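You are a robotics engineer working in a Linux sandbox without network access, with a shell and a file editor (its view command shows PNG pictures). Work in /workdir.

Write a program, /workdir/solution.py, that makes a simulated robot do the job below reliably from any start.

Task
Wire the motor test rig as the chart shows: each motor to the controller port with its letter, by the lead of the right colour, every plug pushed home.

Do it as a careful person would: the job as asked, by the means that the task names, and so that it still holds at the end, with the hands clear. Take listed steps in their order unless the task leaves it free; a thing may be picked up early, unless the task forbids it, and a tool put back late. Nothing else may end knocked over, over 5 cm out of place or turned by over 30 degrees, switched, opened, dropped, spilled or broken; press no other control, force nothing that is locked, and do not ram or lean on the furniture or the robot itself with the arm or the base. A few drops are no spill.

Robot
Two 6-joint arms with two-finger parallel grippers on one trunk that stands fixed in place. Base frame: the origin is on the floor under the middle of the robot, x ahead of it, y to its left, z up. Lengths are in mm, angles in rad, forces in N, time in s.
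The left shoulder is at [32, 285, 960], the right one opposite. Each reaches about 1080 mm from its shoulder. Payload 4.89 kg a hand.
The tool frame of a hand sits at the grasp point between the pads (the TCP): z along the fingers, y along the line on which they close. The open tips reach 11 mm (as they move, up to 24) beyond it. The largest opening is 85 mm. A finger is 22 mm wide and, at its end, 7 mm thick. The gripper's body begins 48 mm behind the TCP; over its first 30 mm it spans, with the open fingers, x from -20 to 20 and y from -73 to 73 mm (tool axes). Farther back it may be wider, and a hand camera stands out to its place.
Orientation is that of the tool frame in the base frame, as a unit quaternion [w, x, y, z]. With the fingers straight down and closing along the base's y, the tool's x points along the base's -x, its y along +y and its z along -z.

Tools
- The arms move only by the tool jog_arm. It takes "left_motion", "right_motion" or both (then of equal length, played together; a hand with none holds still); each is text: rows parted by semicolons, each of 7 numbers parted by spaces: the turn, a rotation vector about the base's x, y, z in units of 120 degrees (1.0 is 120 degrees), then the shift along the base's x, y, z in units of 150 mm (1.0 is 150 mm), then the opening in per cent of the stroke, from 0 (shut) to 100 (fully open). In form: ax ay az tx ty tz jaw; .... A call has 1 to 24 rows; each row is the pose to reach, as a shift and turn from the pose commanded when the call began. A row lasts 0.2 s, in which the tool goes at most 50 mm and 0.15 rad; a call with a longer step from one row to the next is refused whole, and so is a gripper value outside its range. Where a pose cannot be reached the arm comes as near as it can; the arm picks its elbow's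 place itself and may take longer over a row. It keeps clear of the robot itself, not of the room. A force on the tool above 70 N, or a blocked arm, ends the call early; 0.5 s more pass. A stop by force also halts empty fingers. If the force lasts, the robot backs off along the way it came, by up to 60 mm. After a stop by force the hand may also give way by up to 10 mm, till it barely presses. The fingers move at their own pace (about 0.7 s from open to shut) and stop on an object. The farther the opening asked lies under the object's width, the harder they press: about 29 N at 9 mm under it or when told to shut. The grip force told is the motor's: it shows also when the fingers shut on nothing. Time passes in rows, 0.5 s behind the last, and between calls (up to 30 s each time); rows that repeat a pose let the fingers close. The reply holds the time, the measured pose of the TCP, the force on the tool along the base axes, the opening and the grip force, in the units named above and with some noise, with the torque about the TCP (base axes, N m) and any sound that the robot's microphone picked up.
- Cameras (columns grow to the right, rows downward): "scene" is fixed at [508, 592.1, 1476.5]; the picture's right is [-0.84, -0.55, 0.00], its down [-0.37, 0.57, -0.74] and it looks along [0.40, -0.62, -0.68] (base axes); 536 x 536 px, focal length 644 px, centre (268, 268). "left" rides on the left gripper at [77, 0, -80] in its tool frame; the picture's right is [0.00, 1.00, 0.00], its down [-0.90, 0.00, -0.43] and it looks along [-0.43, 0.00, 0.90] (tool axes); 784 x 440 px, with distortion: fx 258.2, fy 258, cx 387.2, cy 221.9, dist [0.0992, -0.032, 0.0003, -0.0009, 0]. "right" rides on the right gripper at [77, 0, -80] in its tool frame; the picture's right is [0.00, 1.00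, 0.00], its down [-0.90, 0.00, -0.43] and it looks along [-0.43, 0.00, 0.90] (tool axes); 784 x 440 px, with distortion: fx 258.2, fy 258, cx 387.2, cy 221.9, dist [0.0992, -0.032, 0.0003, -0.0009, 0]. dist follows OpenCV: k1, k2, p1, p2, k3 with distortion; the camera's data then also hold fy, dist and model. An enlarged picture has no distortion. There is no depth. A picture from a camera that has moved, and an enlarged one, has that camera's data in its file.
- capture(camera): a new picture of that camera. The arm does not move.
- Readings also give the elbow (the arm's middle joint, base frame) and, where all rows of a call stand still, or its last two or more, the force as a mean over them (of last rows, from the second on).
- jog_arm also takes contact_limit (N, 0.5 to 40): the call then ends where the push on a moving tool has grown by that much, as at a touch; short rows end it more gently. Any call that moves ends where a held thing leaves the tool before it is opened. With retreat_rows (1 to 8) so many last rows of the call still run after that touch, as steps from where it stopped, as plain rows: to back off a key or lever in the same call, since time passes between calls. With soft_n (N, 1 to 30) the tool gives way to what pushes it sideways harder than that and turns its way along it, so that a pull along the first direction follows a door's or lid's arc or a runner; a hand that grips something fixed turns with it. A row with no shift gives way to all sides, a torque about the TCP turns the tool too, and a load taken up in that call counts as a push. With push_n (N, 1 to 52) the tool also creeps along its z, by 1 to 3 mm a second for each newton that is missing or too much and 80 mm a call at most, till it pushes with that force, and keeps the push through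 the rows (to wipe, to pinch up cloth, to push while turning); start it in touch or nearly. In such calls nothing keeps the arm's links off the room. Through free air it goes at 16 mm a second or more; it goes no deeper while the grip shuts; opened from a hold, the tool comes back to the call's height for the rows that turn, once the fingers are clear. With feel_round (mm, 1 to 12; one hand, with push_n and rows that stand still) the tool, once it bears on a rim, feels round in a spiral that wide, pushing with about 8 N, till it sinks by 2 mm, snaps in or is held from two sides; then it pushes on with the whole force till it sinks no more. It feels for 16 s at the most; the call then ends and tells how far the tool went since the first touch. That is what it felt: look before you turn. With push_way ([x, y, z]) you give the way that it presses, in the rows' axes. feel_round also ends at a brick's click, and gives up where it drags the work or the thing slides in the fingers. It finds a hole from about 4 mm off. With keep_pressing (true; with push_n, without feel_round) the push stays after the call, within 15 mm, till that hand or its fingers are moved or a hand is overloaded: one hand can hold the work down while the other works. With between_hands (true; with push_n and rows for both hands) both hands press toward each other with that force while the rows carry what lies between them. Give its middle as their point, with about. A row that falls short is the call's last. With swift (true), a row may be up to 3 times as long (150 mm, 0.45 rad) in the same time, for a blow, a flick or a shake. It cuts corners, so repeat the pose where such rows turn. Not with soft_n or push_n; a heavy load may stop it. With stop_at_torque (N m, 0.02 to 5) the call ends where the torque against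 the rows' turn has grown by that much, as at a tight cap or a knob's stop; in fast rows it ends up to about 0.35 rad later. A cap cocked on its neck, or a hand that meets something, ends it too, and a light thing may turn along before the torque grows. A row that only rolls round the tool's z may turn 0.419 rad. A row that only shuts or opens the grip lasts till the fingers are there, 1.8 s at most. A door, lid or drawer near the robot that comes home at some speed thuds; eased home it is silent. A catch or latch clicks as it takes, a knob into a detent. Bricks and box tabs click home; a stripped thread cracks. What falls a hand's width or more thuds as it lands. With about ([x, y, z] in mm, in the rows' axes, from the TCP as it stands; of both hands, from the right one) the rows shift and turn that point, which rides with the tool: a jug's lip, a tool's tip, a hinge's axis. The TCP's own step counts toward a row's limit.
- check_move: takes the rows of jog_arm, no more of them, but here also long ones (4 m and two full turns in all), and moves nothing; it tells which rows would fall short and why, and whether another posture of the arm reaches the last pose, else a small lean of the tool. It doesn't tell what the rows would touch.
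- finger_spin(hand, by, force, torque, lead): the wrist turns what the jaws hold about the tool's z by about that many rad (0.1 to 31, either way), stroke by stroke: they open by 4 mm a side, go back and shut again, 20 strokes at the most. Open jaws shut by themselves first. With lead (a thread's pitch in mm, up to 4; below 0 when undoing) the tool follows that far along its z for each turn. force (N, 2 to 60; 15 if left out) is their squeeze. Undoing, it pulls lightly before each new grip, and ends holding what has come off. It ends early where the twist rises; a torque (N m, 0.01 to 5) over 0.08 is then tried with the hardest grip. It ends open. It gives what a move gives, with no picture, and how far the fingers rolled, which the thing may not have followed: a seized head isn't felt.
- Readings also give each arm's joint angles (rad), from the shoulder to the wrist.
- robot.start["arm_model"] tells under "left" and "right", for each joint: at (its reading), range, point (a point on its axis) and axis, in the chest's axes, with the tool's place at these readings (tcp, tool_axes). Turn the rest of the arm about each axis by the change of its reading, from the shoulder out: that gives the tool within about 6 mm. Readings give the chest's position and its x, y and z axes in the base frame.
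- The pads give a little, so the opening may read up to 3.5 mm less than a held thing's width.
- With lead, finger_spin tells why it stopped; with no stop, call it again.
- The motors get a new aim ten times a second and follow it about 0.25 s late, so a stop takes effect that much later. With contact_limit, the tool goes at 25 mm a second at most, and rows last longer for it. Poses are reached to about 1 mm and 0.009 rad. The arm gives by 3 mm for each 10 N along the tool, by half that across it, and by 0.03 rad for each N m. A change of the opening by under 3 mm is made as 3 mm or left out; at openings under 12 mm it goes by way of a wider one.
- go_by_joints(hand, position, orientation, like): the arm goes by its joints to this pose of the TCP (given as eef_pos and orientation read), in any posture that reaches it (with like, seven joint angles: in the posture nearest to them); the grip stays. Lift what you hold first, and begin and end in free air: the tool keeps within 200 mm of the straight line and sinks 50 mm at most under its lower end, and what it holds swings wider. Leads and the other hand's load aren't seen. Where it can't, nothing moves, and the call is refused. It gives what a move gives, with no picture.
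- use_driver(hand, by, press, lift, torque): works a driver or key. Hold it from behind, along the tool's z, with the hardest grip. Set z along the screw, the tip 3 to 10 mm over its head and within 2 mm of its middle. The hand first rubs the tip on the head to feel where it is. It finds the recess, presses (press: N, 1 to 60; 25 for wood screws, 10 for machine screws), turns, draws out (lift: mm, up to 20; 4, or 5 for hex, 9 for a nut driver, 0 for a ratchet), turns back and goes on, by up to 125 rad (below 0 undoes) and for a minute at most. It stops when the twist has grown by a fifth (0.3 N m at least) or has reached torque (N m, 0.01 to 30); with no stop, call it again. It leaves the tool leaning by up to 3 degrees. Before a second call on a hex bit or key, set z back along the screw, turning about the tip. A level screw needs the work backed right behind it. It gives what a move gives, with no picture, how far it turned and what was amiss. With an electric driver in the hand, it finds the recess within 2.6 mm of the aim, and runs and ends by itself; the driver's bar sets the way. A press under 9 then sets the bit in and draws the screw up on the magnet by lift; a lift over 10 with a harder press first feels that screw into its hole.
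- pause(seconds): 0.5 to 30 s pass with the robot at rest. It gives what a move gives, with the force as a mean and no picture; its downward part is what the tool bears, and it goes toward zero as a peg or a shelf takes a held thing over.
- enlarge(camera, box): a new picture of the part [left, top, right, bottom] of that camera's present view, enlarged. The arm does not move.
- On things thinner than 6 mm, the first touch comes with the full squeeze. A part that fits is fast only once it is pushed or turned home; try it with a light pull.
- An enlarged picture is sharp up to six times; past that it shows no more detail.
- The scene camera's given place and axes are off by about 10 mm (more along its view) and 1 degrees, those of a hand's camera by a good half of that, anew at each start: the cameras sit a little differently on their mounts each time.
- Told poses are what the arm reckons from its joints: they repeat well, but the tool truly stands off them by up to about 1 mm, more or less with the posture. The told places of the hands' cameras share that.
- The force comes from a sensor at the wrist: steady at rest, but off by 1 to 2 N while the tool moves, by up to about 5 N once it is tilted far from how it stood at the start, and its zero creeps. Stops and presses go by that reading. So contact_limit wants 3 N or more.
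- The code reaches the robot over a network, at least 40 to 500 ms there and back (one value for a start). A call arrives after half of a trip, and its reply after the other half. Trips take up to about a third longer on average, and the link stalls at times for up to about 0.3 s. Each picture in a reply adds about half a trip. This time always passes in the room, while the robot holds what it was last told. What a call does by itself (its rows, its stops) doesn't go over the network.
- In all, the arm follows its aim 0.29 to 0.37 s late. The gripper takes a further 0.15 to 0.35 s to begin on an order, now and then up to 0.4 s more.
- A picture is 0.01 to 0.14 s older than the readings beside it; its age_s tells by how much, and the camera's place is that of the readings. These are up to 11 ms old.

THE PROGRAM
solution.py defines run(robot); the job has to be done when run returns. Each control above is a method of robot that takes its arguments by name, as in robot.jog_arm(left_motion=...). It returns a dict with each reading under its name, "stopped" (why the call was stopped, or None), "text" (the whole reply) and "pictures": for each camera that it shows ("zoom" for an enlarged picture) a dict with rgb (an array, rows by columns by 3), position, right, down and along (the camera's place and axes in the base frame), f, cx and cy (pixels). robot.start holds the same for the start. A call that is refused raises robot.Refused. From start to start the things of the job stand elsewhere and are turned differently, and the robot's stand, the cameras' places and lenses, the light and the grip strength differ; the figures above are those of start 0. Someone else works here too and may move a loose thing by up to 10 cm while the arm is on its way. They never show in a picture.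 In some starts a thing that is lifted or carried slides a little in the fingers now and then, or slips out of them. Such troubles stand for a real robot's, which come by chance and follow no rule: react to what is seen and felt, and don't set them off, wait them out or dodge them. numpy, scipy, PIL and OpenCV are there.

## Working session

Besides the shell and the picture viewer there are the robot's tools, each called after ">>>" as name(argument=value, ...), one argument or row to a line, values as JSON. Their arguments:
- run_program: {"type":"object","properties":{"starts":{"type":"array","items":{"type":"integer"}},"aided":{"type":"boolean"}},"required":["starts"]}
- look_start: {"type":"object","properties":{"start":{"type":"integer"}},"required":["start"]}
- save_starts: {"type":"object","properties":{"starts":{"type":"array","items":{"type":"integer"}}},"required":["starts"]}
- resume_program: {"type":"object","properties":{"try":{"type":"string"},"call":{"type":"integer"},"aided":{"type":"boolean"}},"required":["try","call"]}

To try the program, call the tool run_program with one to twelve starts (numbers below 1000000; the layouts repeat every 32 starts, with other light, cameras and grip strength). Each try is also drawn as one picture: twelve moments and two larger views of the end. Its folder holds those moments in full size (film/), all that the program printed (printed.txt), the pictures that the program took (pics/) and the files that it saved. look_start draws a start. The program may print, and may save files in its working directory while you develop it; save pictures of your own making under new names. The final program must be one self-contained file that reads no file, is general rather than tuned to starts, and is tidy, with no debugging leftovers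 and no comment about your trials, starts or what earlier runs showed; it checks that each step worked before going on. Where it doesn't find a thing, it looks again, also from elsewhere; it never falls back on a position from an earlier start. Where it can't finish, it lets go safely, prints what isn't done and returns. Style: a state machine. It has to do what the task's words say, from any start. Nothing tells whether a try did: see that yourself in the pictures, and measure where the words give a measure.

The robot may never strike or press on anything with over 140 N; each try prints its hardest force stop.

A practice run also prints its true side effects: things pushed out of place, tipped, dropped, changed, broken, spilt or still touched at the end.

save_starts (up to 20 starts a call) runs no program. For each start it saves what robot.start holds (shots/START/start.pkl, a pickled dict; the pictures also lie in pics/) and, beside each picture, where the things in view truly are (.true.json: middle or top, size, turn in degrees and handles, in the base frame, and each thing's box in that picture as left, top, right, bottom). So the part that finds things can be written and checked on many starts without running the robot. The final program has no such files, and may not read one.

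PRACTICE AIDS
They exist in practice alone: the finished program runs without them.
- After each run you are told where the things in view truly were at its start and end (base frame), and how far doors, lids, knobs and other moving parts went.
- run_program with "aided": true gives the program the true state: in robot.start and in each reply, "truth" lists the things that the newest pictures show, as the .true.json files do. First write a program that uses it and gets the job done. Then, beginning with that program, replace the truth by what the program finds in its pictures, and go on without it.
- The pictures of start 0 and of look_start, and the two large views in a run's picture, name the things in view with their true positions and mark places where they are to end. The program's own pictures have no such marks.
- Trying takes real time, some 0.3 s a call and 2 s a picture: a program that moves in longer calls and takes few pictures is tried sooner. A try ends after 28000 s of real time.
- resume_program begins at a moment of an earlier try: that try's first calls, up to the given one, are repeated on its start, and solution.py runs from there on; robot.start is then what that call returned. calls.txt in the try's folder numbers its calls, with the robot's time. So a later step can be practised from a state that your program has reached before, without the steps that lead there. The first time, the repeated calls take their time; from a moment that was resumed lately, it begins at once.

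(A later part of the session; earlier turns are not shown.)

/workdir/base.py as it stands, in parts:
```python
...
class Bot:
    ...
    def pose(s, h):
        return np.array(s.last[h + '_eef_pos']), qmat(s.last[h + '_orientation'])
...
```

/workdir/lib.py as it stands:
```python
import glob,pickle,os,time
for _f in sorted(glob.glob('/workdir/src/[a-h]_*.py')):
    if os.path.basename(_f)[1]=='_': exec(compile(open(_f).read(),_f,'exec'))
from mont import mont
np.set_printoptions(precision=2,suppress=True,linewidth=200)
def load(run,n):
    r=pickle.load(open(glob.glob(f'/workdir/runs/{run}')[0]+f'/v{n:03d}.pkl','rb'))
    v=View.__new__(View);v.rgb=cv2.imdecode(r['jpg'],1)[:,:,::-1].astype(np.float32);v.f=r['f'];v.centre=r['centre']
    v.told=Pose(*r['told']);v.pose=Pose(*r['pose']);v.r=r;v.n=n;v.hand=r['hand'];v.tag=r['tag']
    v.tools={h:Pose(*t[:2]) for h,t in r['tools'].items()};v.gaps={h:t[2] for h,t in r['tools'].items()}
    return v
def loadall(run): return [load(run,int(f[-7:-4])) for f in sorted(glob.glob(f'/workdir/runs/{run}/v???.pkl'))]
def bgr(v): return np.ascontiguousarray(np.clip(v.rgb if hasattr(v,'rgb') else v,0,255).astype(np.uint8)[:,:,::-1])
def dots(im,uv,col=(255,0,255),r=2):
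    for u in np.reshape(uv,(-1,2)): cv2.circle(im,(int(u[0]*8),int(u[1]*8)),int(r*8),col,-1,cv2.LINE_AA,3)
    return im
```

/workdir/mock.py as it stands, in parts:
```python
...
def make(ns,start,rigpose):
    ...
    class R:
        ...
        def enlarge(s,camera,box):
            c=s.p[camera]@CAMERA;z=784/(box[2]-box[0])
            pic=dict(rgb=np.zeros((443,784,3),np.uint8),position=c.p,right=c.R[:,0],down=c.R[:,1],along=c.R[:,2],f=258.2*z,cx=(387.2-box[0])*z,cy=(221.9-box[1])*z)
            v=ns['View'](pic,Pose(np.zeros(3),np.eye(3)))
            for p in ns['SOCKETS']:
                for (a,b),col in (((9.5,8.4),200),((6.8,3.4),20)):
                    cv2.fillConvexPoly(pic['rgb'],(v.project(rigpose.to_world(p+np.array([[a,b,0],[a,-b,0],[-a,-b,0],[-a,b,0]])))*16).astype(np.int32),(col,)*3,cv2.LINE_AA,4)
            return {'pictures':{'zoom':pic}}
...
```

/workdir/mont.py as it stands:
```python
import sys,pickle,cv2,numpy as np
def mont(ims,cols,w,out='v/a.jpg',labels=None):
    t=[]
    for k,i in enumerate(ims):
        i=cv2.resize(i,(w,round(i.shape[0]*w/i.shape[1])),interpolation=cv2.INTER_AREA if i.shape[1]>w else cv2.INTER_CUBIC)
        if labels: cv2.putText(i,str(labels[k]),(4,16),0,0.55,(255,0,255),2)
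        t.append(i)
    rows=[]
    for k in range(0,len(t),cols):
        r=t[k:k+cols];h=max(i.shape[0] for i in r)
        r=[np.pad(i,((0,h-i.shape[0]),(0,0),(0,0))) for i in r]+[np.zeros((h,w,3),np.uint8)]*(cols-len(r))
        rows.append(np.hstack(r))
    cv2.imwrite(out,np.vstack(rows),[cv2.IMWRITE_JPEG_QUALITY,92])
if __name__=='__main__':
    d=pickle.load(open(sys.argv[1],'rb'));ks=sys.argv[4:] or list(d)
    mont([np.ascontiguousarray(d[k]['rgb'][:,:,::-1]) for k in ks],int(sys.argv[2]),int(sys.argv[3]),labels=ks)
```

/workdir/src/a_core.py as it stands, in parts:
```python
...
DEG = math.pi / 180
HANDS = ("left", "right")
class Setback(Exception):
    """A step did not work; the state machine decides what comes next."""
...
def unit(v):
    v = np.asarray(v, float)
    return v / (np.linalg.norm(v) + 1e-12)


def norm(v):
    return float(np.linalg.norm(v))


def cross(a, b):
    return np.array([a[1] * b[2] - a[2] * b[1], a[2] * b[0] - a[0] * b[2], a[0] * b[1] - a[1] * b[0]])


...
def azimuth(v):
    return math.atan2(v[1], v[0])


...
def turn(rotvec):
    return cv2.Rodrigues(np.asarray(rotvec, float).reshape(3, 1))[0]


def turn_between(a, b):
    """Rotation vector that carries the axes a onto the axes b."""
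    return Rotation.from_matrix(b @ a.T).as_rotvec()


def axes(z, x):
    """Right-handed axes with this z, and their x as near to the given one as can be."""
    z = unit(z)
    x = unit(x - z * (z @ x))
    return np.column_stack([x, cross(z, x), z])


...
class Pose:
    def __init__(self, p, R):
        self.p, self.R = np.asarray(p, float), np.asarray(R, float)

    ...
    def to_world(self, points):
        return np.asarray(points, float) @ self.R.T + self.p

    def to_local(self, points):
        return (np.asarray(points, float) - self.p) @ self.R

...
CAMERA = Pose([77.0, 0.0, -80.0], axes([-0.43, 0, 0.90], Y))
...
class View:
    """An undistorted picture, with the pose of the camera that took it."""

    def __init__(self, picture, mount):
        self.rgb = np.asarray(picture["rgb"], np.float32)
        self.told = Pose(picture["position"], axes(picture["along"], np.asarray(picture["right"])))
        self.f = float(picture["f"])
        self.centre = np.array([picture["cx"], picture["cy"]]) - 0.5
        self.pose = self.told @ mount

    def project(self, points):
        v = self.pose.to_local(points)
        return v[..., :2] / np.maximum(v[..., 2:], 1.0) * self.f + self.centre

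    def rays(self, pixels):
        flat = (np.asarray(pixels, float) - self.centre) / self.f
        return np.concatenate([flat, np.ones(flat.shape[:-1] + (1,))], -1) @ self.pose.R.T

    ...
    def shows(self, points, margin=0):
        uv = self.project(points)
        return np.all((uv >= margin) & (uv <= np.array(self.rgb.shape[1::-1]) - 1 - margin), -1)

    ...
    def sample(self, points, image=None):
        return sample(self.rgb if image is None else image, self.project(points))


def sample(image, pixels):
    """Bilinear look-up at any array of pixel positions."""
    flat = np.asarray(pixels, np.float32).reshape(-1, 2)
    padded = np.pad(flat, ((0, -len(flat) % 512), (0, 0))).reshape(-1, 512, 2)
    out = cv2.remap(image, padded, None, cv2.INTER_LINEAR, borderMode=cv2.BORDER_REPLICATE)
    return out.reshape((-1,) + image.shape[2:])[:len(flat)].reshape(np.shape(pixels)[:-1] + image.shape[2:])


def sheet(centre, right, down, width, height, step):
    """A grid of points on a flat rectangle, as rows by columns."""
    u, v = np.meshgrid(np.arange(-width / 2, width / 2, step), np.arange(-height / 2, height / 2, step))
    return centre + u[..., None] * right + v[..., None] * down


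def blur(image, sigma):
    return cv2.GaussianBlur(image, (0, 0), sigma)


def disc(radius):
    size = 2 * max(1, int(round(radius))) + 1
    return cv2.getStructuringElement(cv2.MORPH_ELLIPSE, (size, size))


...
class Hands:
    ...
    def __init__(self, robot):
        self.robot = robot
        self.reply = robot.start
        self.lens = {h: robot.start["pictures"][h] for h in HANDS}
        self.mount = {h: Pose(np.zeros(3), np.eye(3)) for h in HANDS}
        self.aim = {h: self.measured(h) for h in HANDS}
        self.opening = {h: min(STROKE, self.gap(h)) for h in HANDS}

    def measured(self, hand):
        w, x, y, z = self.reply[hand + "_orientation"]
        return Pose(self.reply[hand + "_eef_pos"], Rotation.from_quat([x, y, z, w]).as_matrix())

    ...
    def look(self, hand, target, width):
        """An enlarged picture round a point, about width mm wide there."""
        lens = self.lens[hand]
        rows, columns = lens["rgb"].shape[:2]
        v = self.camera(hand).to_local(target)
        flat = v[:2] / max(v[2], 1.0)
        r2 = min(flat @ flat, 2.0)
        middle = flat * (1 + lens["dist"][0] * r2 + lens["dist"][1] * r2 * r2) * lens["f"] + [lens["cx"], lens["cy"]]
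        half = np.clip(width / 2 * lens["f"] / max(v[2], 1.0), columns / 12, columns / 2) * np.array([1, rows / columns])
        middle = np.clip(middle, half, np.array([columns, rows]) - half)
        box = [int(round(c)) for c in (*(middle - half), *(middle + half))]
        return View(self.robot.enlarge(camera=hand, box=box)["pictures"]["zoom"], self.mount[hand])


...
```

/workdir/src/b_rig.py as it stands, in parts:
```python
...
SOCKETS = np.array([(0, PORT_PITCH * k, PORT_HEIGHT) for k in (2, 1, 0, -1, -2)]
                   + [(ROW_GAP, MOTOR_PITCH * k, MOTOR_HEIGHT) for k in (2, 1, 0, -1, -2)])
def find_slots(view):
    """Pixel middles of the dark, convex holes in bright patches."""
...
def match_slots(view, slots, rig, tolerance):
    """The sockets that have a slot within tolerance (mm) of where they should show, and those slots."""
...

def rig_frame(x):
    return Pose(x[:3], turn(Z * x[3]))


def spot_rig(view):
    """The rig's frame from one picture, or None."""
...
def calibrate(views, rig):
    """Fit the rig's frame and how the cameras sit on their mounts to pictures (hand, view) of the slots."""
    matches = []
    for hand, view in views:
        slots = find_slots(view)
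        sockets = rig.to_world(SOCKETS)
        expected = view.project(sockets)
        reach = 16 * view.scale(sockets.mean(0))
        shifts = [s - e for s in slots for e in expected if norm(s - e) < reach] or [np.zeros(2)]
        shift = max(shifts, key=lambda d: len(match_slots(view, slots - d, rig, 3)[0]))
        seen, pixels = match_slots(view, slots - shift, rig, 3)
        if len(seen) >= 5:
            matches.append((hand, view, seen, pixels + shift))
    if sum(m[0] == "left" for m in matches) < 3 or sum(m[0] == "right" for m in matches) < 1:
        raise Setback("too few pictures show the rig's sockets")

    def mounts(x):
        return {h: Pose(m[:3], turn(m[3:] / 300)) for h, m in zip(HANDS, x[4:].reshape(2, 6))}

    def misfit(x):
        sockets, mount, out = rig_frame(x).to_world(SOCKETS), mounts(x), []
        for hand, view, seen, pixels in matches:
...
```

View /workdir/v/a.jpg

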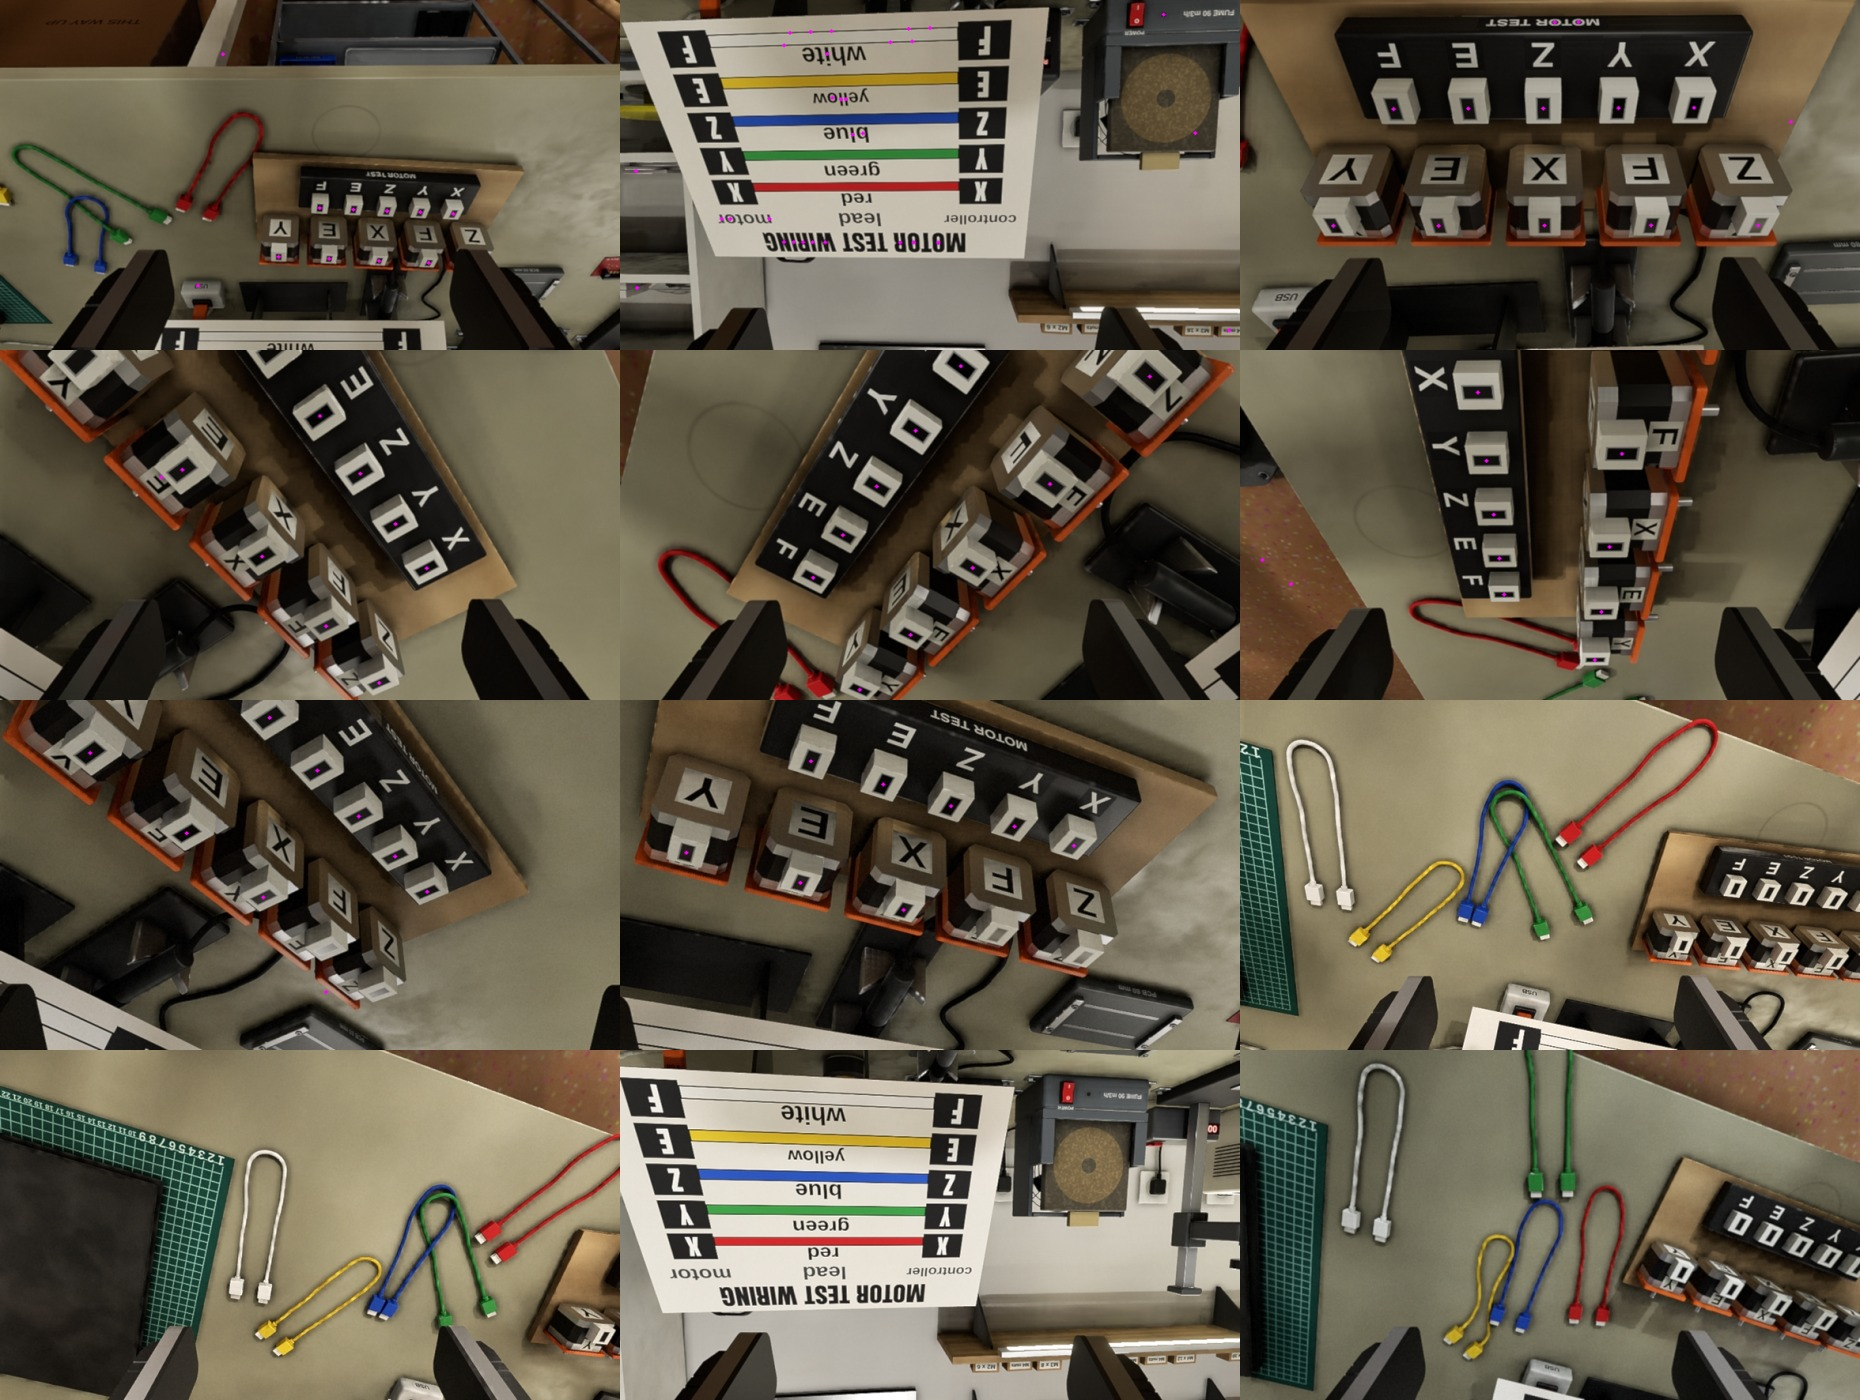

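```bash
cd /workdir; python3 - <<'E'
s=open('src/b_rig.py').read()
a=s.index("    matches = []\n"); b=s.index("    if sum(m[0]")
s=s[:a]+'''    matches = [(hand, view, *pair_slots(view, rig)) for hand, view in views]
    matches = [m for m in matches if len(m[2]) >= 5]
'''+s[b:]
s=s.replace('''def rig_frame(x):''','''def pair_slots(view, rig):
    """Like match_slots, for a camera or a rig that may be off by some 30 mm."""
    slots = find_slots(view)
    expected = view.project(rig.to_world(SOCKETS))
    scale = view.scale(rig.to_world(SOCKETS.mean(0)))
    shifts = sorted((s - e for s in slots for e in expected if norm(s - e) < 34 * scale), key=norm) or [np.zeros(2)]
    shift = max(shifts, key=lambda d: len(match_slots(view, slots - d, rig, 7)[0]))
    seen, pixels = match_slots(view, slots - shift, rig, 7)
    if len(seen) < 5 or seen.min() > 4 or seen.max() < 5:
        return seen[:0], pixels[:0]
    warp = cv2.estimateAffine2D(pixels + shift, expected[seen], ransacReprojThreshold=2.5 * scale)[0]
    if warp is None:
        return seen[:0], pixels[:0]
    seen, pixels = match_slots(view, slots @ warp[:, :2].T + warp[:, 2], rig, 3)
    return seen, np.linalg.solve(warp[:, :2], (pixels - warp[:, 2]).T).T


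def rig_frame(x):''')
open('src/b_rig.py','w').write(s)
E
cat > t1.py <<'E'
from lib import *
for st in (2,7,13,20):
    V=loadall(f'008_start{st}');V=[V[0]]+V[2:8]
    rig=spot_rig(V[0]);M=[(v,*pair_slots(v,rig)) for v in V];print([len(m[1]) for m in M])
    r,m=calibrate([(v.hand,v) for v in V],rig)
    def f(x):
        S=np.array([(0,x[10]*k,44) for k in (2,1,0,-1,-2)]+[(x[11],x[12]*k,x[13]) for k in (2,1,0,-1,-2)])
        P=rig_frame(x).to_world(S);o=[]
        for v,s,p in M[:5]:
            v.pose=v.told@Pose(x[4:7],turn(x[7:10]/300));o.append((v.project(P[s])-p).ravel())
        return np.concatenate(o)
    x=least_squares(f,np.r_[r.p,azimuth(r.R[:,0]),np.zeros(6),36,60,57,68],loss='soft_l1',x_scale='jac')
    print(r.p,m['left'].p,x.x,np.sqrt(np.mean(x.fun**2)))
    print('  cam-tool',[v.tools[v.hand].to_local(v.told.p).round(1) for v in V])
E
python3 t1.py
```

```text
[10, 10, 9, 8, 8, 10, 10]
[668.67 215.56 747.9 ] [ 7.51 -0.81 16.45] [668.67 215.57 748.    -0.02   7.72  -0.79  16.74   0.29  -3.48  -0.05  35.95  60.02  56.95  67.77] 0.27699615914821185
  cam-tool [array([ 77.6,  -1. , -80.3]), array([ 77.4,  -1.2, -80.6]), array([ 77.9,  -0.1, -80.4]), array([ 76.7,  -1.1, -80.3]), array([ 76. ,  -0.3, -79.8]), array([ 78.3,  -0.3, -79.9]), array([ 78. ,  -0.5, -80.5])]
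[9, 10, 8, 10, 9, 8, 8]
[861.67 329.93 749.65] [ 0.17  2.56 -2.68] [861.66 329.92 749.77  -0.07   0.15   2.52  -2.36   2.11  -2.57   1.25  35.97  60.07  56.95  67.62] 0.18082569992677042
  cam-tool [array([ 75.9,   0.4, -79.6]), array([ 75.6,   0.5, -79.8]), array([ 75.5,  -0.4, -80.1]), array([ 77. ,   1.5, -80.3]), array([ 77.5,   1. , -80.5]), array([ 75.7,  -0.7, -79.3]), array([ 75.9,   0.2, -79.3])]
[10, 10, 10, 10, 9, 10, 10]
[841.1  335.82 747.94] [  2.48  -4.08 -10.12] [841.02 335.84 748.01   0.07   2.58  -4.01 -10.69  -1.86  -0.8    0.48  36.07  60.14  57.13  68.02] 0.20510067005761445
  cam-tool [array([ 77.9,   0.7, -80.5]), array([ 77.7,   0.7, -80.3]), array([ 77. ,   1.1, -80.2]), array([ 77.6,  -0.3, -80.2]), array([ 77.3,  -0.8, -80.4]), array([ 77.1,   0.8, -79.9]), array([ 77.3,   0.6, -80.1])]
[10, 9, 9, 8, 9, 10, 9]
[834.03 255.39 748.53] [  2.18   5.84 -14.19] [834.19 255.41 748.59   0.17   2.15   5.77 -13.25  -0.34  -1.19  -3.24  35.84  59.73  56.78  67.9 ] 0.2081510490261877
  cam-tool [array([ 77.2,  -0.5, -79.7]), array([ 77.6,  -0.3, -79.8]), array([ 77.3,   0.8, -79.6]), array([ 77. ,  -0.7, -79.4]), array([ 76.3,  -1. , -79.2]), array([ 77.2,   0.4, -78.7]), array([ 77.3,   0.1, -79.1])]
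```

```bash
cd /workdir; cat > t1.py <<'E'
from lib import *
for st in (2,7,13):
    V=loadall(f'008_start{st}')
    d=pickle.load(open(f'shots/{st}/start.pkl','rb'))
    print(st,[d['pictures'][h]['position']-np.array(d[h+'_eef_pos'])-[-77,0,80] for h in HANDS])
    print(np.array([v.told.p-(v.tools[v.hand]@CAMERA).p for v in V]).T.round(1))
    print(np.array([turn_between(np.eye(3),(v.tools[v.hand]@CAMERA).R.T@v.told.R)/DEG for v in V]).T.round(2))
E
python3 t1.py; cut -c1-200 runs/008_start7/moves.txt
```

```text
2 [array([-0.6, -1. ,  0. ]), array([-0.5, -0.6, -0.3])]
[[-0.6 -0.7 -0.6 -0.4 -0.8 -0.3 -0.5 -0.9 -0.3 -0.6]
 [-1.  -1.1 -1.2 -0.8 -0.9 -1.  -1.1 -0.8 -1.  -1. ]
 [ 0.1  0.3  0.4  0.3  0.4  0.1 -0.6  0.  -0.2 -0.3]]
[[ 0.14  0.14  0.09  0.15  0.04  0.1   0.02  0.16  0.15  0.13]
 [ 0.02  0.03 -0.03  0.03 -0.03  0.02  0.08  0.07  0.11  0.1 ]
 [ 0.09  0.01  0.09  0.11  0.02 -0.02  0.06  0.11  0.05  0.06]]
7 [array([1.3, 0.9, 0.4]), array([ 1.3,  0.5, -0.5])]
[[ 1.1  1.4  1.4  1.3  1.2  1.1  1.5  1.2]
 [ 0.4  0.6  0.4  0.9  0.8  0.5  0.6  0.6]
 [ 0.   0.3  0.3  0.2  0.3  0.3 -0.2 -0.2]]
[[-0.05  0.07 -0.07  0.01 -0.08 -0.03  0.02  0.  ]
 [-0.01 -0.17 -0.03 -0.16 -0.04  0.02 -0.15 -0.09]
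 [-0.02 -0.06 -0.01  0.12  0.    0.03 -0.07  0.05]]
13 [array([-1.2,  0.6,  0.1]), array([-0.6,  0.6, -0.4])]
[[-1.  -0.7 -0.8 -1.  -0.6 -0.9 -0.6 -0.5 -0.8 -0.9]
 [ 0.7  0.4  0.7  0.6  0.3  0.4  0.5  0.5  0.5  0.9]
 [ 0.1  0.1  0.1  0.2  0.2  0.2 -0.2 -0.1 -0.2 -0.2]]
[[ 0.05 -0.01  0.01  0.02  0.1   0.05  0.01  0.12  0.1   0.15]
 [ 0.07  0.08  0.01 -0.03  0.01 -0.   -0.04  0.06  0.1   0.04]
 [ 0.02  0.03  0.06  0.02 -0.01 -0.02  0.08  0.03  0.01 -0.04]]
2.0 rt2 go<move<run<<module> left 6 [ 640.  250. 1010.] [ 639.8  250.4 1010.3] F [-0.4 -0.3  0.4] gap 85.2   
5.3 rt5 go<move<run<<module> left 10 [ 713.   343.4 1018.8] [ 713.   343.8 1019.4] F [ 0.3 -0.5  0.6] gap 85.2   
8.6 rt8 go<move<run<<module> left 10 [828.4 335.8 917.1] [828.2 335.8 917. ] F [-0.4 -0.1 -0.2] gap 85.2   
12.0 rt11 go<move<run<<module> left 11 [878.2 313.6 912.7] [877.6 313.3 912.9] F [-0.3 -0.6 -0.1] gap 85.2   
16.9 rt16 go<move<run<<module> left 18 [880.7 351.3 912.7] [881.3 351.3 912.4] F [-0.7  0.   0.4] gap 85.2   
20.0 rt19 go<move<run<<module> left 9 [896.9 395.9 917.1] [896.8 395.8 916.8] F [-0.4  1.   0.1] gap 85.2   
24.0 rt23 go<move<run<<module> left 14 [ 600.  450. 1030.] [ 599.5  450.1 1030.6] F [0.4 0.  0.1] gap 85.2   
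27.9 rt26 go<move<run<<module> right 15 [791.8 211.5 995.8] [791.7 211.7 995.4] F [0.  0.2 0. ] gap 85.2   
30.8 rt29 go<move<run<<module> right 8 [ 714.3  266.7 1006.4] [ 714.7  267.  1006.6] F [-0.5 -0.3  1. ] gap 85.2   
```

```bash
cd /workdir; python3 - <<'E'
s=open('src/a_core.py').read()
s=s.replace('''    def __init__(self, picture, mount):
        self.rgb = np.asarray(picture["rgb"], np.float32)
        self.told = Pose(picture["position"], axes(picture["along"], np.asarray(picture["right"])))''','''    def __init__(self, picture, offset, mount):
        self.rgb = np.asarray(picture["rgb"], np.float32)
        self.told = Pose(picture["position"] - offset, axes(picture["along"], np.asarray(picture["right"])))''')
s=s.replace('''        self.mount = {h: Pose(np.zeros(3), np.eye(3)) for h in HANDS}
''','''        self.mount = {h: Pose(np.zeros(3), np.eye(3)) for h in HANDS}
        self.offsets = {h: [self.lens[h]["position"] - (self.measured(h) @ CAMERA).p] for h in HANDS}
''')
s=s.replace('''        return View(self.robot.enlarge(camera=hand, box=box)["pictures"]["zoom"], self.mount[hand])
''','''        picture = self.robot.enlarge(camera=hand, box=box)["pictures"]["zoom"]
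        # The told places of camera and tool differ by a steady bit; pictures are put in the tool's reckoning.
        self.offsets[hand].append(picture["position"] - (self.measured(hand) @ CAMERA).p)
        return View(picture, np.median(self.offsets[hand], axis=0), self.mount[hand])
''')
open('src/a_core.py','w').write(s)
s=open('mock.py').read()
s=s.replace("ns['View'](pic,Pose","ns['View'](pic,0,Pose");open('mock.py','w').write(s)
E
cat > src/c_chart.py <<'E'


# ---------------------------------------------------------------- letters and the chart

STROKES = {"X": [(0, 0, 1, 1), (1, 0, 0, 1)],
           "Y": [(0, 0, .5, .55), (1, 0, .5, .55), (.5, .55, .5, 1)],
           "Z": [(0, 0, 1, 0), (1, .05, 0, .95), (0, 1, 1, 1)],
           "E": [(0, 0, 0, 1), (0, 0, 1, 0), (0, .5, .9, .5), (0, 1, 1, 1)],
           "F": [(0, 0, 0, 1), (0, 0, 1, 0), (0, .52, .9, .52)]}
LETTERS = list(STROKES)
COLOURS = {"red": (1, .1, .1), "green": (.15, 1, .3), "blue": (.1, .35, 1), "yellow": (1, .8, .08), "white": (1, 1, 1)}
TILE_SPAN, TILE_PITCH = 280.0, 44.0  # between the chart's two columns of letter tiles, and between its rows


def glyph_vector(mask):
    rows, columns = np.nonzero(mask)
    cut = mask[rows.min():rows.max() + 1, columns.min():columns.max() + 1].astype(np.float32)
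    small = blur(cv2.resize(cut, (20, 20), interpolation=cv2.INTER_AREA), 1.0)
    return unit(small.ravel() - small.mean())


def letter_scores(ink):
    """How well the main mark in an upright patch (ink is high) fits each letter."""
    rows, columns = ink.shape
    core = ink[rows // 5:-rows // 5, columns // 5:-columns // 5]
    labels, count = ndimage.label(ink > np.mean(np.percentile(core, [8, 92])))
    inner = labels[rows // 4:-rows // 4, columns // 4:-columns // 4]
    if not count or not inner.any():
        return np.zeros(len(LETTERS))
    mark = glyph_vector(labels == np.bincount(inner[inner > 0]).argmax())
    scores = []
    for letter in LETTERS:
        fits = []
        for width in (34, 60):
            drawn = np.zeros((100, 100), np.uint8)
            for x0, y0, x1, y1 in STROKES[letter]:
                cv2.line(drawn, (int(15 + x0 * width), int(15 + y0 * 70)), (int(15 + x1 * width), int(15 + y1 * 70)), 1, 14)
            fits.append(glyph_vector(drawn) @ mark)
        scores.append(max(fits))
    return np.array(scores)


def assign(scores, names, least, what):
    """Give each row of scores its own name; every one has to be a clear reading."""
    rows, columns = linear_sum_assignment(-scores)
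    if scores[rows, columns].min() < least or np.sum(scores.argmax(1) != columns) > 1:
        raise Setback(f"could not read {what}")
    return [names[c] for c in columns]


def read_rig(views, rig):
    """The letters of the five ports and of the five motors, from left to right."""
    right, back = -rig.R[:, 1], rig.R[:, 0]
    ports, motors = np.zeros((2, len(views), 5, len(LETTERS)))
    for (n, view), k in itertools.product(enumerate(views), range(5)):
        patch = sheet(rig.to_world(SOCKETS[k] + [-20, 0, -9]), right, -back, 17, 19, 0.3)
        if view.shows(patch).all():
            ports[n, k] = letter_scores(view.sample(patch).mean(2))
        patch = sheet(rig.to_world(SOCKETS[5 + k] + [-12, 0, -32]), right, -Z, 19, 19, 0.3)
        if view.shows(patch).all() and (view.pose.p - patch[0, 0]) @ back < -60:
            motors[n, k] = letter_scores(-view.sample(patch).mean(2))
    return (assign(ports.max(0), LETTERS, 0.5, "the ports' letters"),
            assign(motors.max(0), LETTERS, 0.5, "the motors' letters"))


def find_tiles(view):
    """Pixel middles of the chart's letter tiles as five rows (top first) of two (left first)."""
    grey = blur(view.rgb.mean(2), 0.8)
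    dark = (view.rgb.max(2) < 0.5 * cv2.dilate(grey, np.ones((61, 61), np.uint8))).astype(np.uint8)
    contours, tree = cv2.findContours(cv2.morphologyEx(dark, cv2.MORPH_OPEN, disc(1)), cv2.RETR_CCOMP,
                                      cv2.CHAIN_APPROX_NONE)
    tiles = []
    for contour, links in zip(contours, tree[0] if contours else ()):
        m = cv2.moments(contour)
        if links[3] < 0 <= links[2] and 1e-3 < m["m00"] / view.f ** 2 < 5e-2:
            sides = cv2.minAreaRect(contour)[1]
            if m["m00"] > 0.7 * sides[0] * sides[1] and max(sides) < 2.6 * min(sides):
                tiles.append((m["m10"] / m["m00"], m["m01"] / m["m00"]))
    tiles, columns = np.array(tiles).reshape(-1, 2), []
    height = view.rays(tiles)[:, 2] / np.linalg.norm(view.rays(tiles), axis=1)
    for top, bottom in itertools.permutations(range(len(tiles)), 2):
        line = tiles[bottom] - tiles[top]
        share = (tiles - tiles[top]) @ line / (line @ line)
        off = np.linalg.norm(tiles - tiles[top] - share[:, None] * line, axis=1)
        on = np.flatnonzero((off < 0.03 * norm(line)) & (share > -0.01) & (share < 1.01))
        if height[top] > height[bottom] and len(on) == 5 and np.abs(np.diff(np.sort(share[on])) - 0.25).max() < 0.09:
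            columns.append(tiles[on[np.argsort(share[on])]])
    if len(columns) != 2:
        raise Setback("could not find the chart")
    if cross(view.rays(columns[0][2]), view.rays(columns[1][2]))[2] > 0:
        columns.reverse()
    return np.stack(columns, axis=1)


def read_chart(view):
    """The lead colour for each letter, and the chart's frame (x right, y down the sheet)."""
    pixels = find_tiles(view)
    tiles = np.array([[(side * TILE_SPAN / 2, row * TILE_PITCH, 0) for side in (-1, 1)] for row in range(-2, 3)])
    lens = np.array([[view.f, 0, view.centre[0]], [0, view.f, view.centre[1]], [0, 0, 1]])
    _, rotvec, shift = cv2.solvePnP(tiles.reshape(-1, 3), pixels.reshape(-1, 2), lens, None)
    chart = view.pose @ Pose(shift.ravel(), turn(rotvec))
    right, down = chart.R[:, 0], chart.R[:, 1]
    letters, colours = [], []
    for row in tiles:
        letters.append(np.mean([letter_scores(view.sample(sheet(tile, right, down, 30, 35, 0.5)).mean(2))
                                for tile in chart.to_world(row)], axis=0))
        middle = chart.to_world(row.mean(0))
        stripe = np.median(view.sample(sheet(middle, right, down, 160, 4, 1.0)), axis=(0, 1))
        paper = np.percentile(view.sample(sheet(middle, right, down, 160, TILE_PITCH, 1.0)), 85, axis=(0, 1))
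        colours.append([unit(stripe / paper) @ unit(c) for c in COLOURS.values()])
    return dict(zip(assign(np.array(letters), LETTERS, 0.5, "the chart's letters"),
                    assign(np.array(colours), list(COLOURS), 0.9, "the chart's colours"))), chart
E
cat > t1.py <<'E'
from lib import *
ims=[]
_ls=letter_scores
def letter_scores(ink):
    s=_ls(ink);im=cv2.normalize(ink,None,0,255,cv2.NORM_MINMAX).astype(np.uint8);im=cv2.resize(im,(80,80));im=np.pad(im,((0,18),(0,0)))
    cv2.putText(im,'%s%.2f %.1f'%(LETTERS[s.argmax()],s.max(),np.sort(s)[-2]),(0,94),0,.42,255);ims.append(cv2.cvtColor(im,cv2.COLOR_GRAY2BGR));return s
for st in (2,7,13,20):
    A=loadall(f'008_start{st}');V=[A[0]]+A[2:8]
    rig,m=calibrate([(v.hand,v) for v in V],spot_rig(V[0]))
    for v in A: v.pose=v.told@m[v.hand]
    try: print(read_rig([A[2]],rig))
    except Setback as e: print(e)
    d=pickle.load(open(f'shots/{st}/start.pkl','rb'));sc=View(d['pictures']['scene'],0,Pose(np.zeros(3),np.eye(3)))
    try:
        w,ch=read_chart(A[1]);print(w,ch.p,ch.R.T.ravel())
    except Setback as e: print(e);continue
    T=find_tiles(A[1])
    if st in (7,20):
        # depth of the tiles by the scene camera: scale that best matches the dark tiles
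        P=ch.to_world([[s*TILE_SPAN/2,r*TILE_PITCH,0] for r in range(-2,3) for s in (-1,1)])
        print(np.abs(A[1].project(P)-T.reshape(-1,2)).max())
        im=bgr(sc)
        for k,c in ((1,(255,0,255)),(.9,(0,255,0)),(1.1,(255,255,0))): dots(im,sc.project(A[1].pose.p+k*(P-A[1].pose.p)),c)
        cv2.imwrite(f'v/c{st}.png',im)
mont(ims,20,80)
a=cv2.imread('v/a.jpg');b=np.hstack([cv2.imread('v/c7.png'),cv2.imread('v/c20.png')]);cv2.imwrite('v/a.jpg',np.vstack([a,np.pad(b,((0,0),(0,a.shape[1]-b.shape[1]),(0,0)))]))
E
python3 t1.py
```

```text
(['X', 'Y', 'Z', 'E', 'F'], ['Z', 'F', 'X', 'E', 'Y'])
could not find the chart
(['X', 'Y', 'Z', 'E', 'F'], ['Z', 'F', 'X', 'E', 'Y'])
could not read the chart's colours
(['X', 'Y', 'Z', 'E', 'F'], ['Z', 'F', 'X', 'E', 'Y'])
could not read the chart's colours
(['X', 'Y', 'Z', 'E', 'F'], ['Z', 'F', 'X', 'E', 'Y'])
could not find the chartTraceback (most recent call last):
  File "/workdir/t1.py", line 25, in <module>
    mont(ims,20,80)
    ~~~~^^^^^^^^^^^
  File "/workdir/mont.py", line 13, in mont
    cv2.imwrite(out,np.vstack(rows),[cv2.IMWRITE_JPEG_QUALITY,92])
                    ~~~~~~~~~^^^^^^
    return _nx.concatenate(arrs, 0, dtype=dtype, casting=casting)
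           ~~~~~~~~~~~~~~~^^^^^^^^^^^^^^^^^^^^^^^^^^^^^^^^^^^^^^^
ValueError: need at least one array to concatenate
```

View /workdir/v/a.jpg

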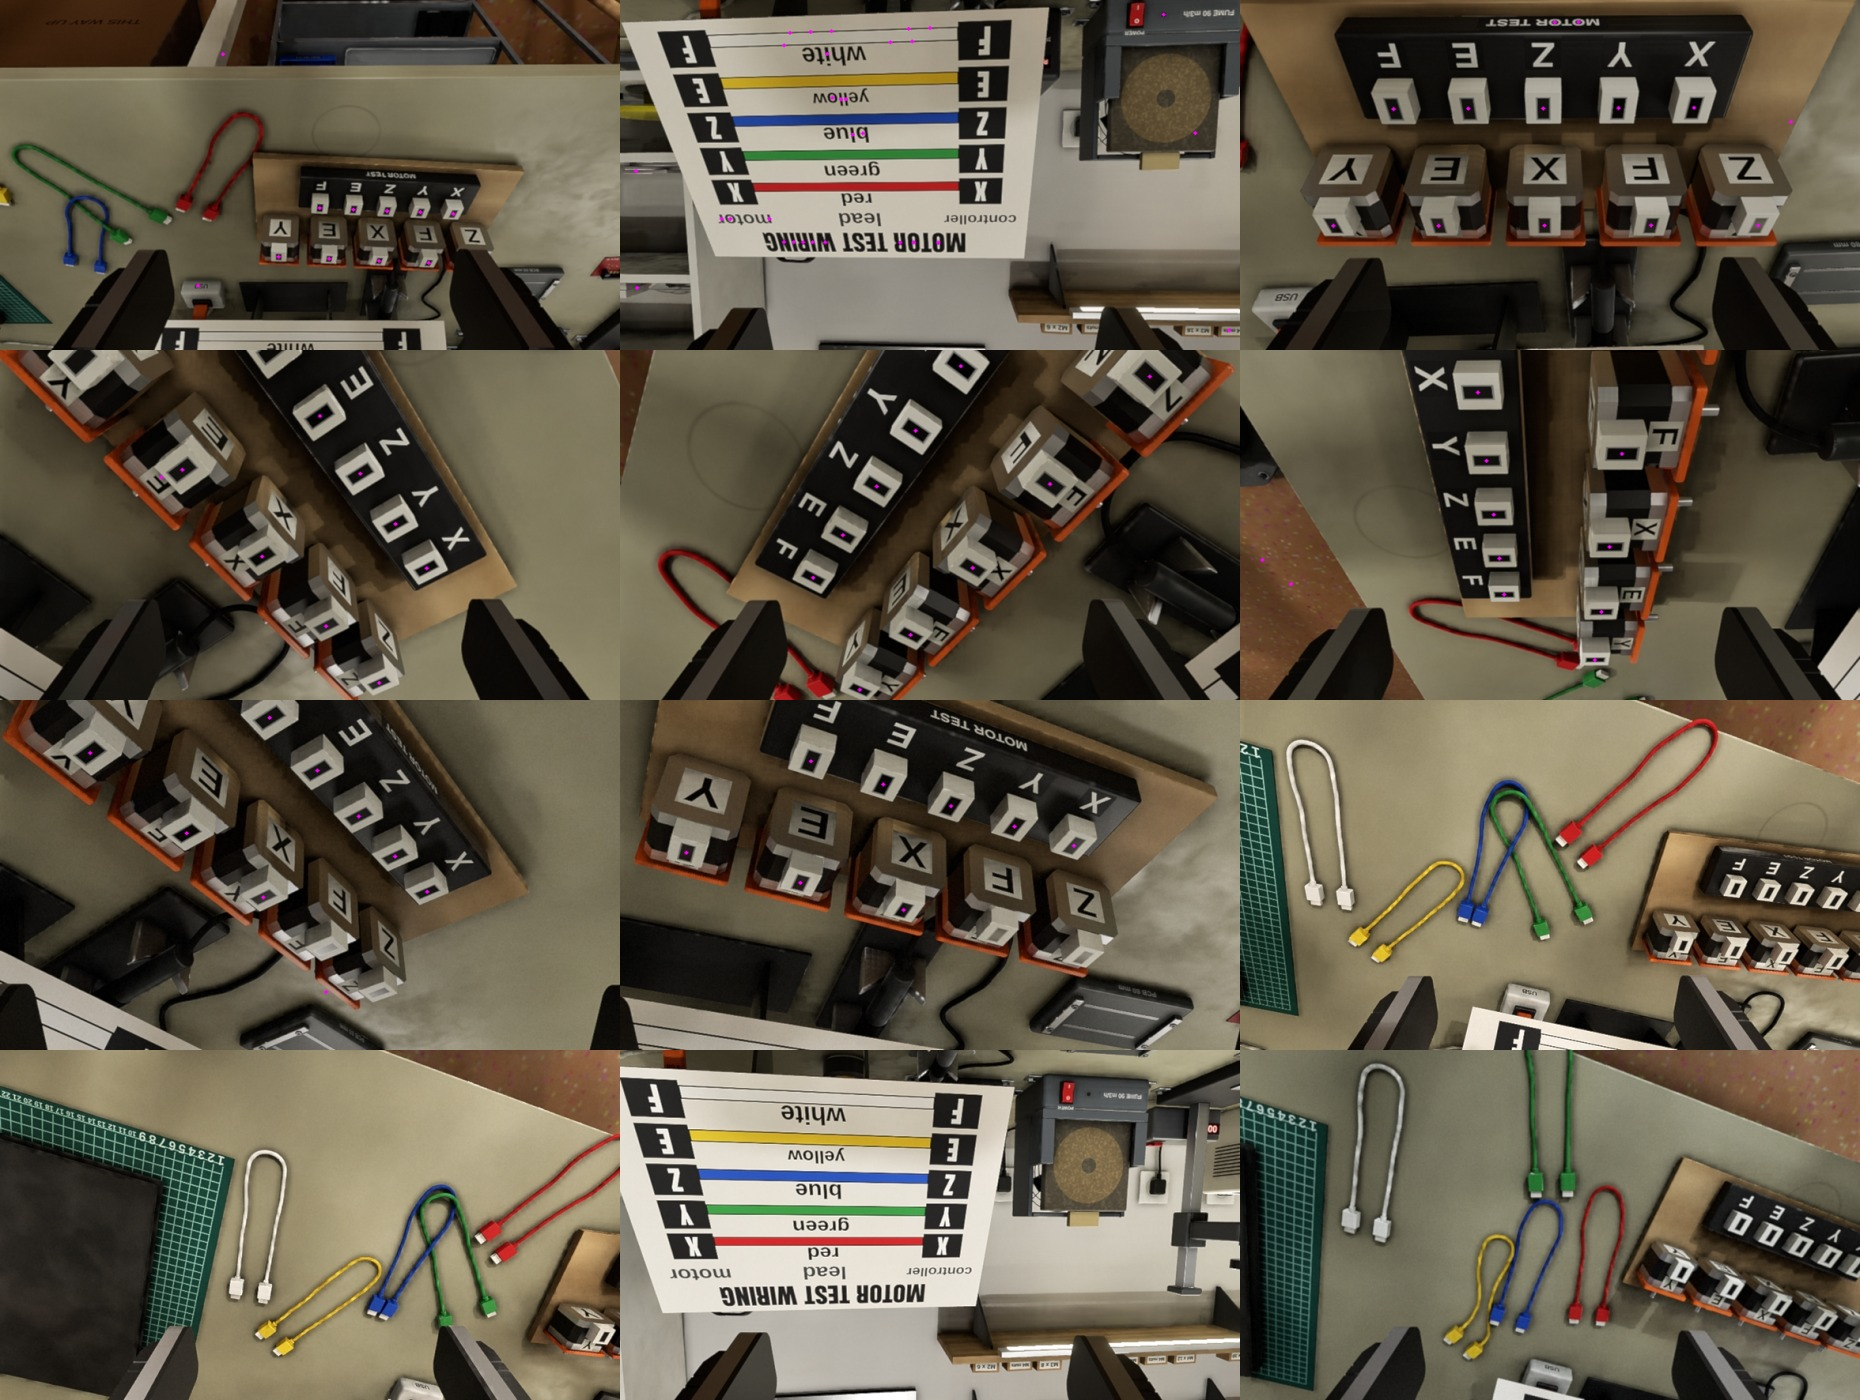

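```bash
cd /workdir; cat > t1.py <<'E'
exec(open('lib.py').read())
ims=[]
for st in (2,7,13,20):
    A=loadall(f'008_start{st}');V=[A[0]]+A[2:8]
    rig,m=calibrate([(v.hand,v) for v in V],spot_rig(V[0]))
    for v in A: v.pose=v.told@m[v.hand]
    view=A[1];grey = blur(view.rgb.mean(2), 0.8)
    dark = (view.rgb.max(2) < 0.5 * cv2.dilate(grey, np.ones((61, 61), np.uint8))).astype(np.uint8)
    im=bgr(view);im[cv2.morphologyEx(dark, cv2.MORPH_OPEN, disc(1))>0,1]=160
    try:
        T=find_tiles(view);dots(im,T)
        lens = np.array([[view.f, 0, view.centre[0]], [0, view.f, view.centre[1]], [0, 0, 1]])
        def f(x):
            P=Pose(x[:3],turn(x[3:6])).to_world([[s*140,r*x[6],0] for r in range(-2,3) for s in (-1,1)]);return (view.project(P)-T.reshape(-1,2)).ravel()
        r=least_squares(f,np.r_[rig.p+[250,0,200],turn_between(np.eye(3),np.c_[-Y,-Z,X]),44]);print(st,r.x,np.abs(r.fun).max(),turn(r.x[3:6]).T.ravel())
        d=pickle.load(open(f'shots/{st}/start.pkl','rb'));sc=View(d['pictures']['scene'],0,Pose(np.zeros(3),np.eye(3)))
        x=r.x;P=Pose(x[:3],turn(x[3:6])).to_world([[s*140,r*x[6],0] for r in range(-2,3) for s in (-1,1)])
        s=bgr(sc)
        for k,c in ((1,(255,0,255)),(.9,(0,255,0)),(1.1,(255,255,0))): dots(s,sc.project(view.pose.p+k*(P-view.pose.p)),c)
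        im=np.ascontiguousarray(s[:400,:])
    except Setback as e: print(e)
    ims.append(im)
mont(ims,2,600)
E
python3 t1.py
```

```text
could not find the chart
7 [1075.72  229.12  927.19   -1.56    1.56   -0.94   39.5 ] 0.18285160322966476 [-0.   -1.    0.   -0.47  0.   -0.88  0.88 -0.   -0.47]
13 [1072.77  274.36  925.37   -1.56    1.56   -0.94   39.49] 0.2516080117418511 [-0.   -1.   -0.   -0.47  0.   -0.88  0.88 -0.   -0.47]
could not find the chart
```

View /workdir/v/a.jpg

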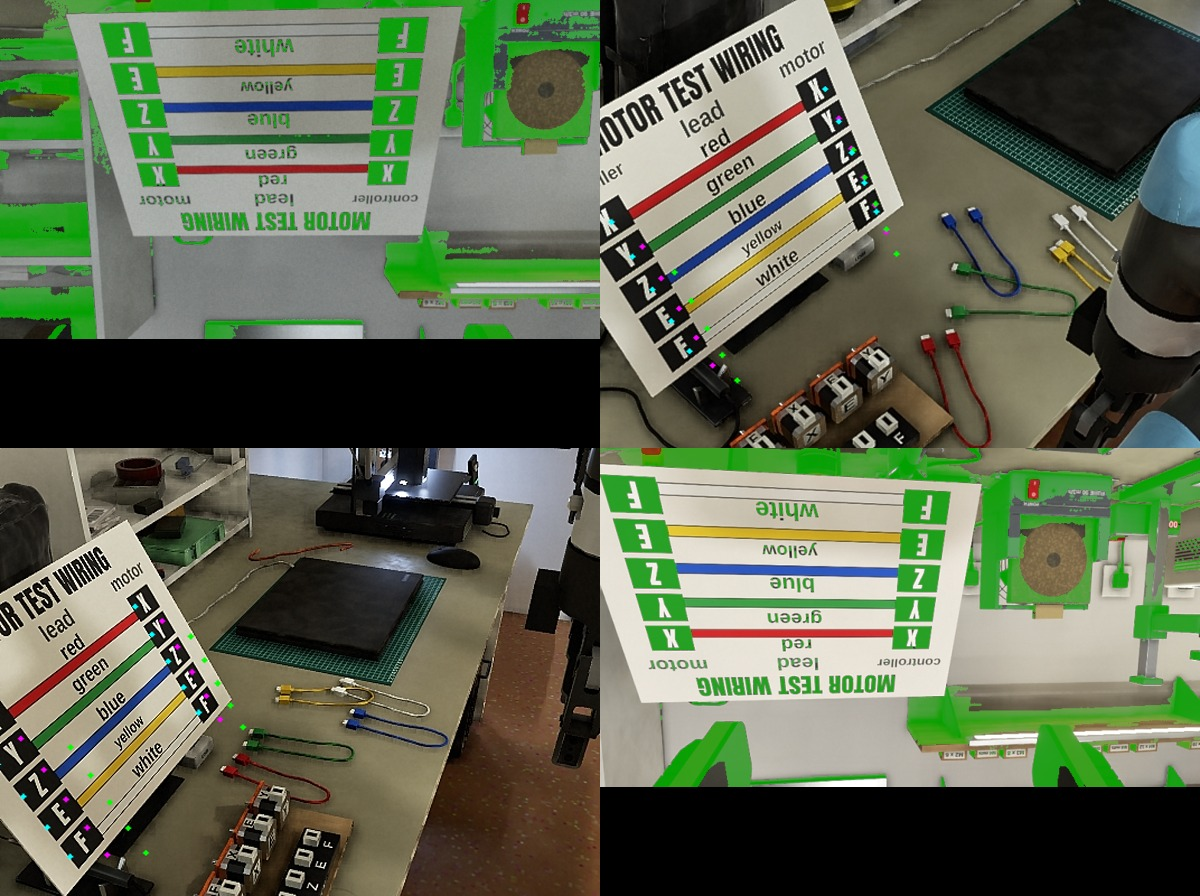

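```bash
cd /workdir; python3 - <<'E'
s=open('src/c_chart.py').read()
s=s.replace("TILE_SPAN, TILE_PITCH = 280.0, 44.0","TILE_SPAN, TILE_PITCH = 300.0, 42.3")
s=s.replace('''    grey = blur(view.rgb.mean(2), 0.8)
    dark = (view.rgb.max(2) < 0.5 * cv2.dilate(grey, np.ones((61, 61), np.uint8))).astype(np.uint8)
''','''    rgb = blur(view.rgb, 0.8)
    paper = cv2.dilate(rgb.mean(2), np.ones((61, 61), np.uint8))
    dark = (rgb.max(2) + np.ptp(rgb, axis=2) < 0.55 * paper).astype(np.uint8)
''')
open('src/c_chart.py','w').write(s)
E
cat > t1.py <<'E'
exec(open('lib.py').read())
_ls=letter_scores;S=[]
def letter_scores(ink):
    s=_ls(ink);S.append('%s%.2f/%.2f'%(LETTERS[s.argmax()],s.max(),np.sort(s)[-2]));return s
for st in (2,7,13,20):
    A=loadall(f'008_start{st}');V=[A[0]]+A[2:8]
    rig,m=calibrate([(v.hand,v) for v in V],spot_rig(V[0]))
    for v in A: v.pose=v.told@m[v.hand]
    S.clear();read_rig([A[2]],rig)
    w,ch=read_chart(A[1]);print(w,ch.p,ch.p-rig.p);print(' '.join(S))
    v=A[1];g=sheet(ch.p,ch.R[:,0],ch.R[:,1],500,500,1);im=v.sample(g).mean(2)
    print('row',np.flatnonzero(np.abs(np.diff(blur(im,1)[100]))>6)[[0,-1]]-250,'col',np.flatnonzero(np.abs(np.diff(blur(im,1)[:,70]))>5)-250)
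    if st==7:
        for k in (0,):
            v0=A[0];P=ch.to_world([[-150,84.6,0],[150,84.6,0],[-150,66,0],[150,66,0],[-150,103,0],[150,103,0]]);cv2.imwrite('v/a.png',dots(bgr(v0),v0.project(P))[330:])
E
python3 t1.py
```

```text
Traceback (most recent call last):
  File "/workdir/t1.py", line 10, in <module>
    w,ch=read_chart(A[1]);print(w,ch.p,ch.p-rig.p);print(' '.join(S))
         ~~~~~~~~~~^^^^^^
  File "/workdir/src/c_chart.py", line 113, in read_chart
    assign(np.array(colours), list(COLOURS), 0.9, "the chart's colours"))), chart
    ~~~~~~^^^^^^^^^^^^^^^^^^^^^^^^^^^^^^^^^^^^^^^^^^^^^^^^^^^^^^^^^^^^^^
  File "/workdir/src/c_chart.py", line 47, in assign
    raise Setback(f"could not read {what}")
Setback: could not read the chart's colours
```

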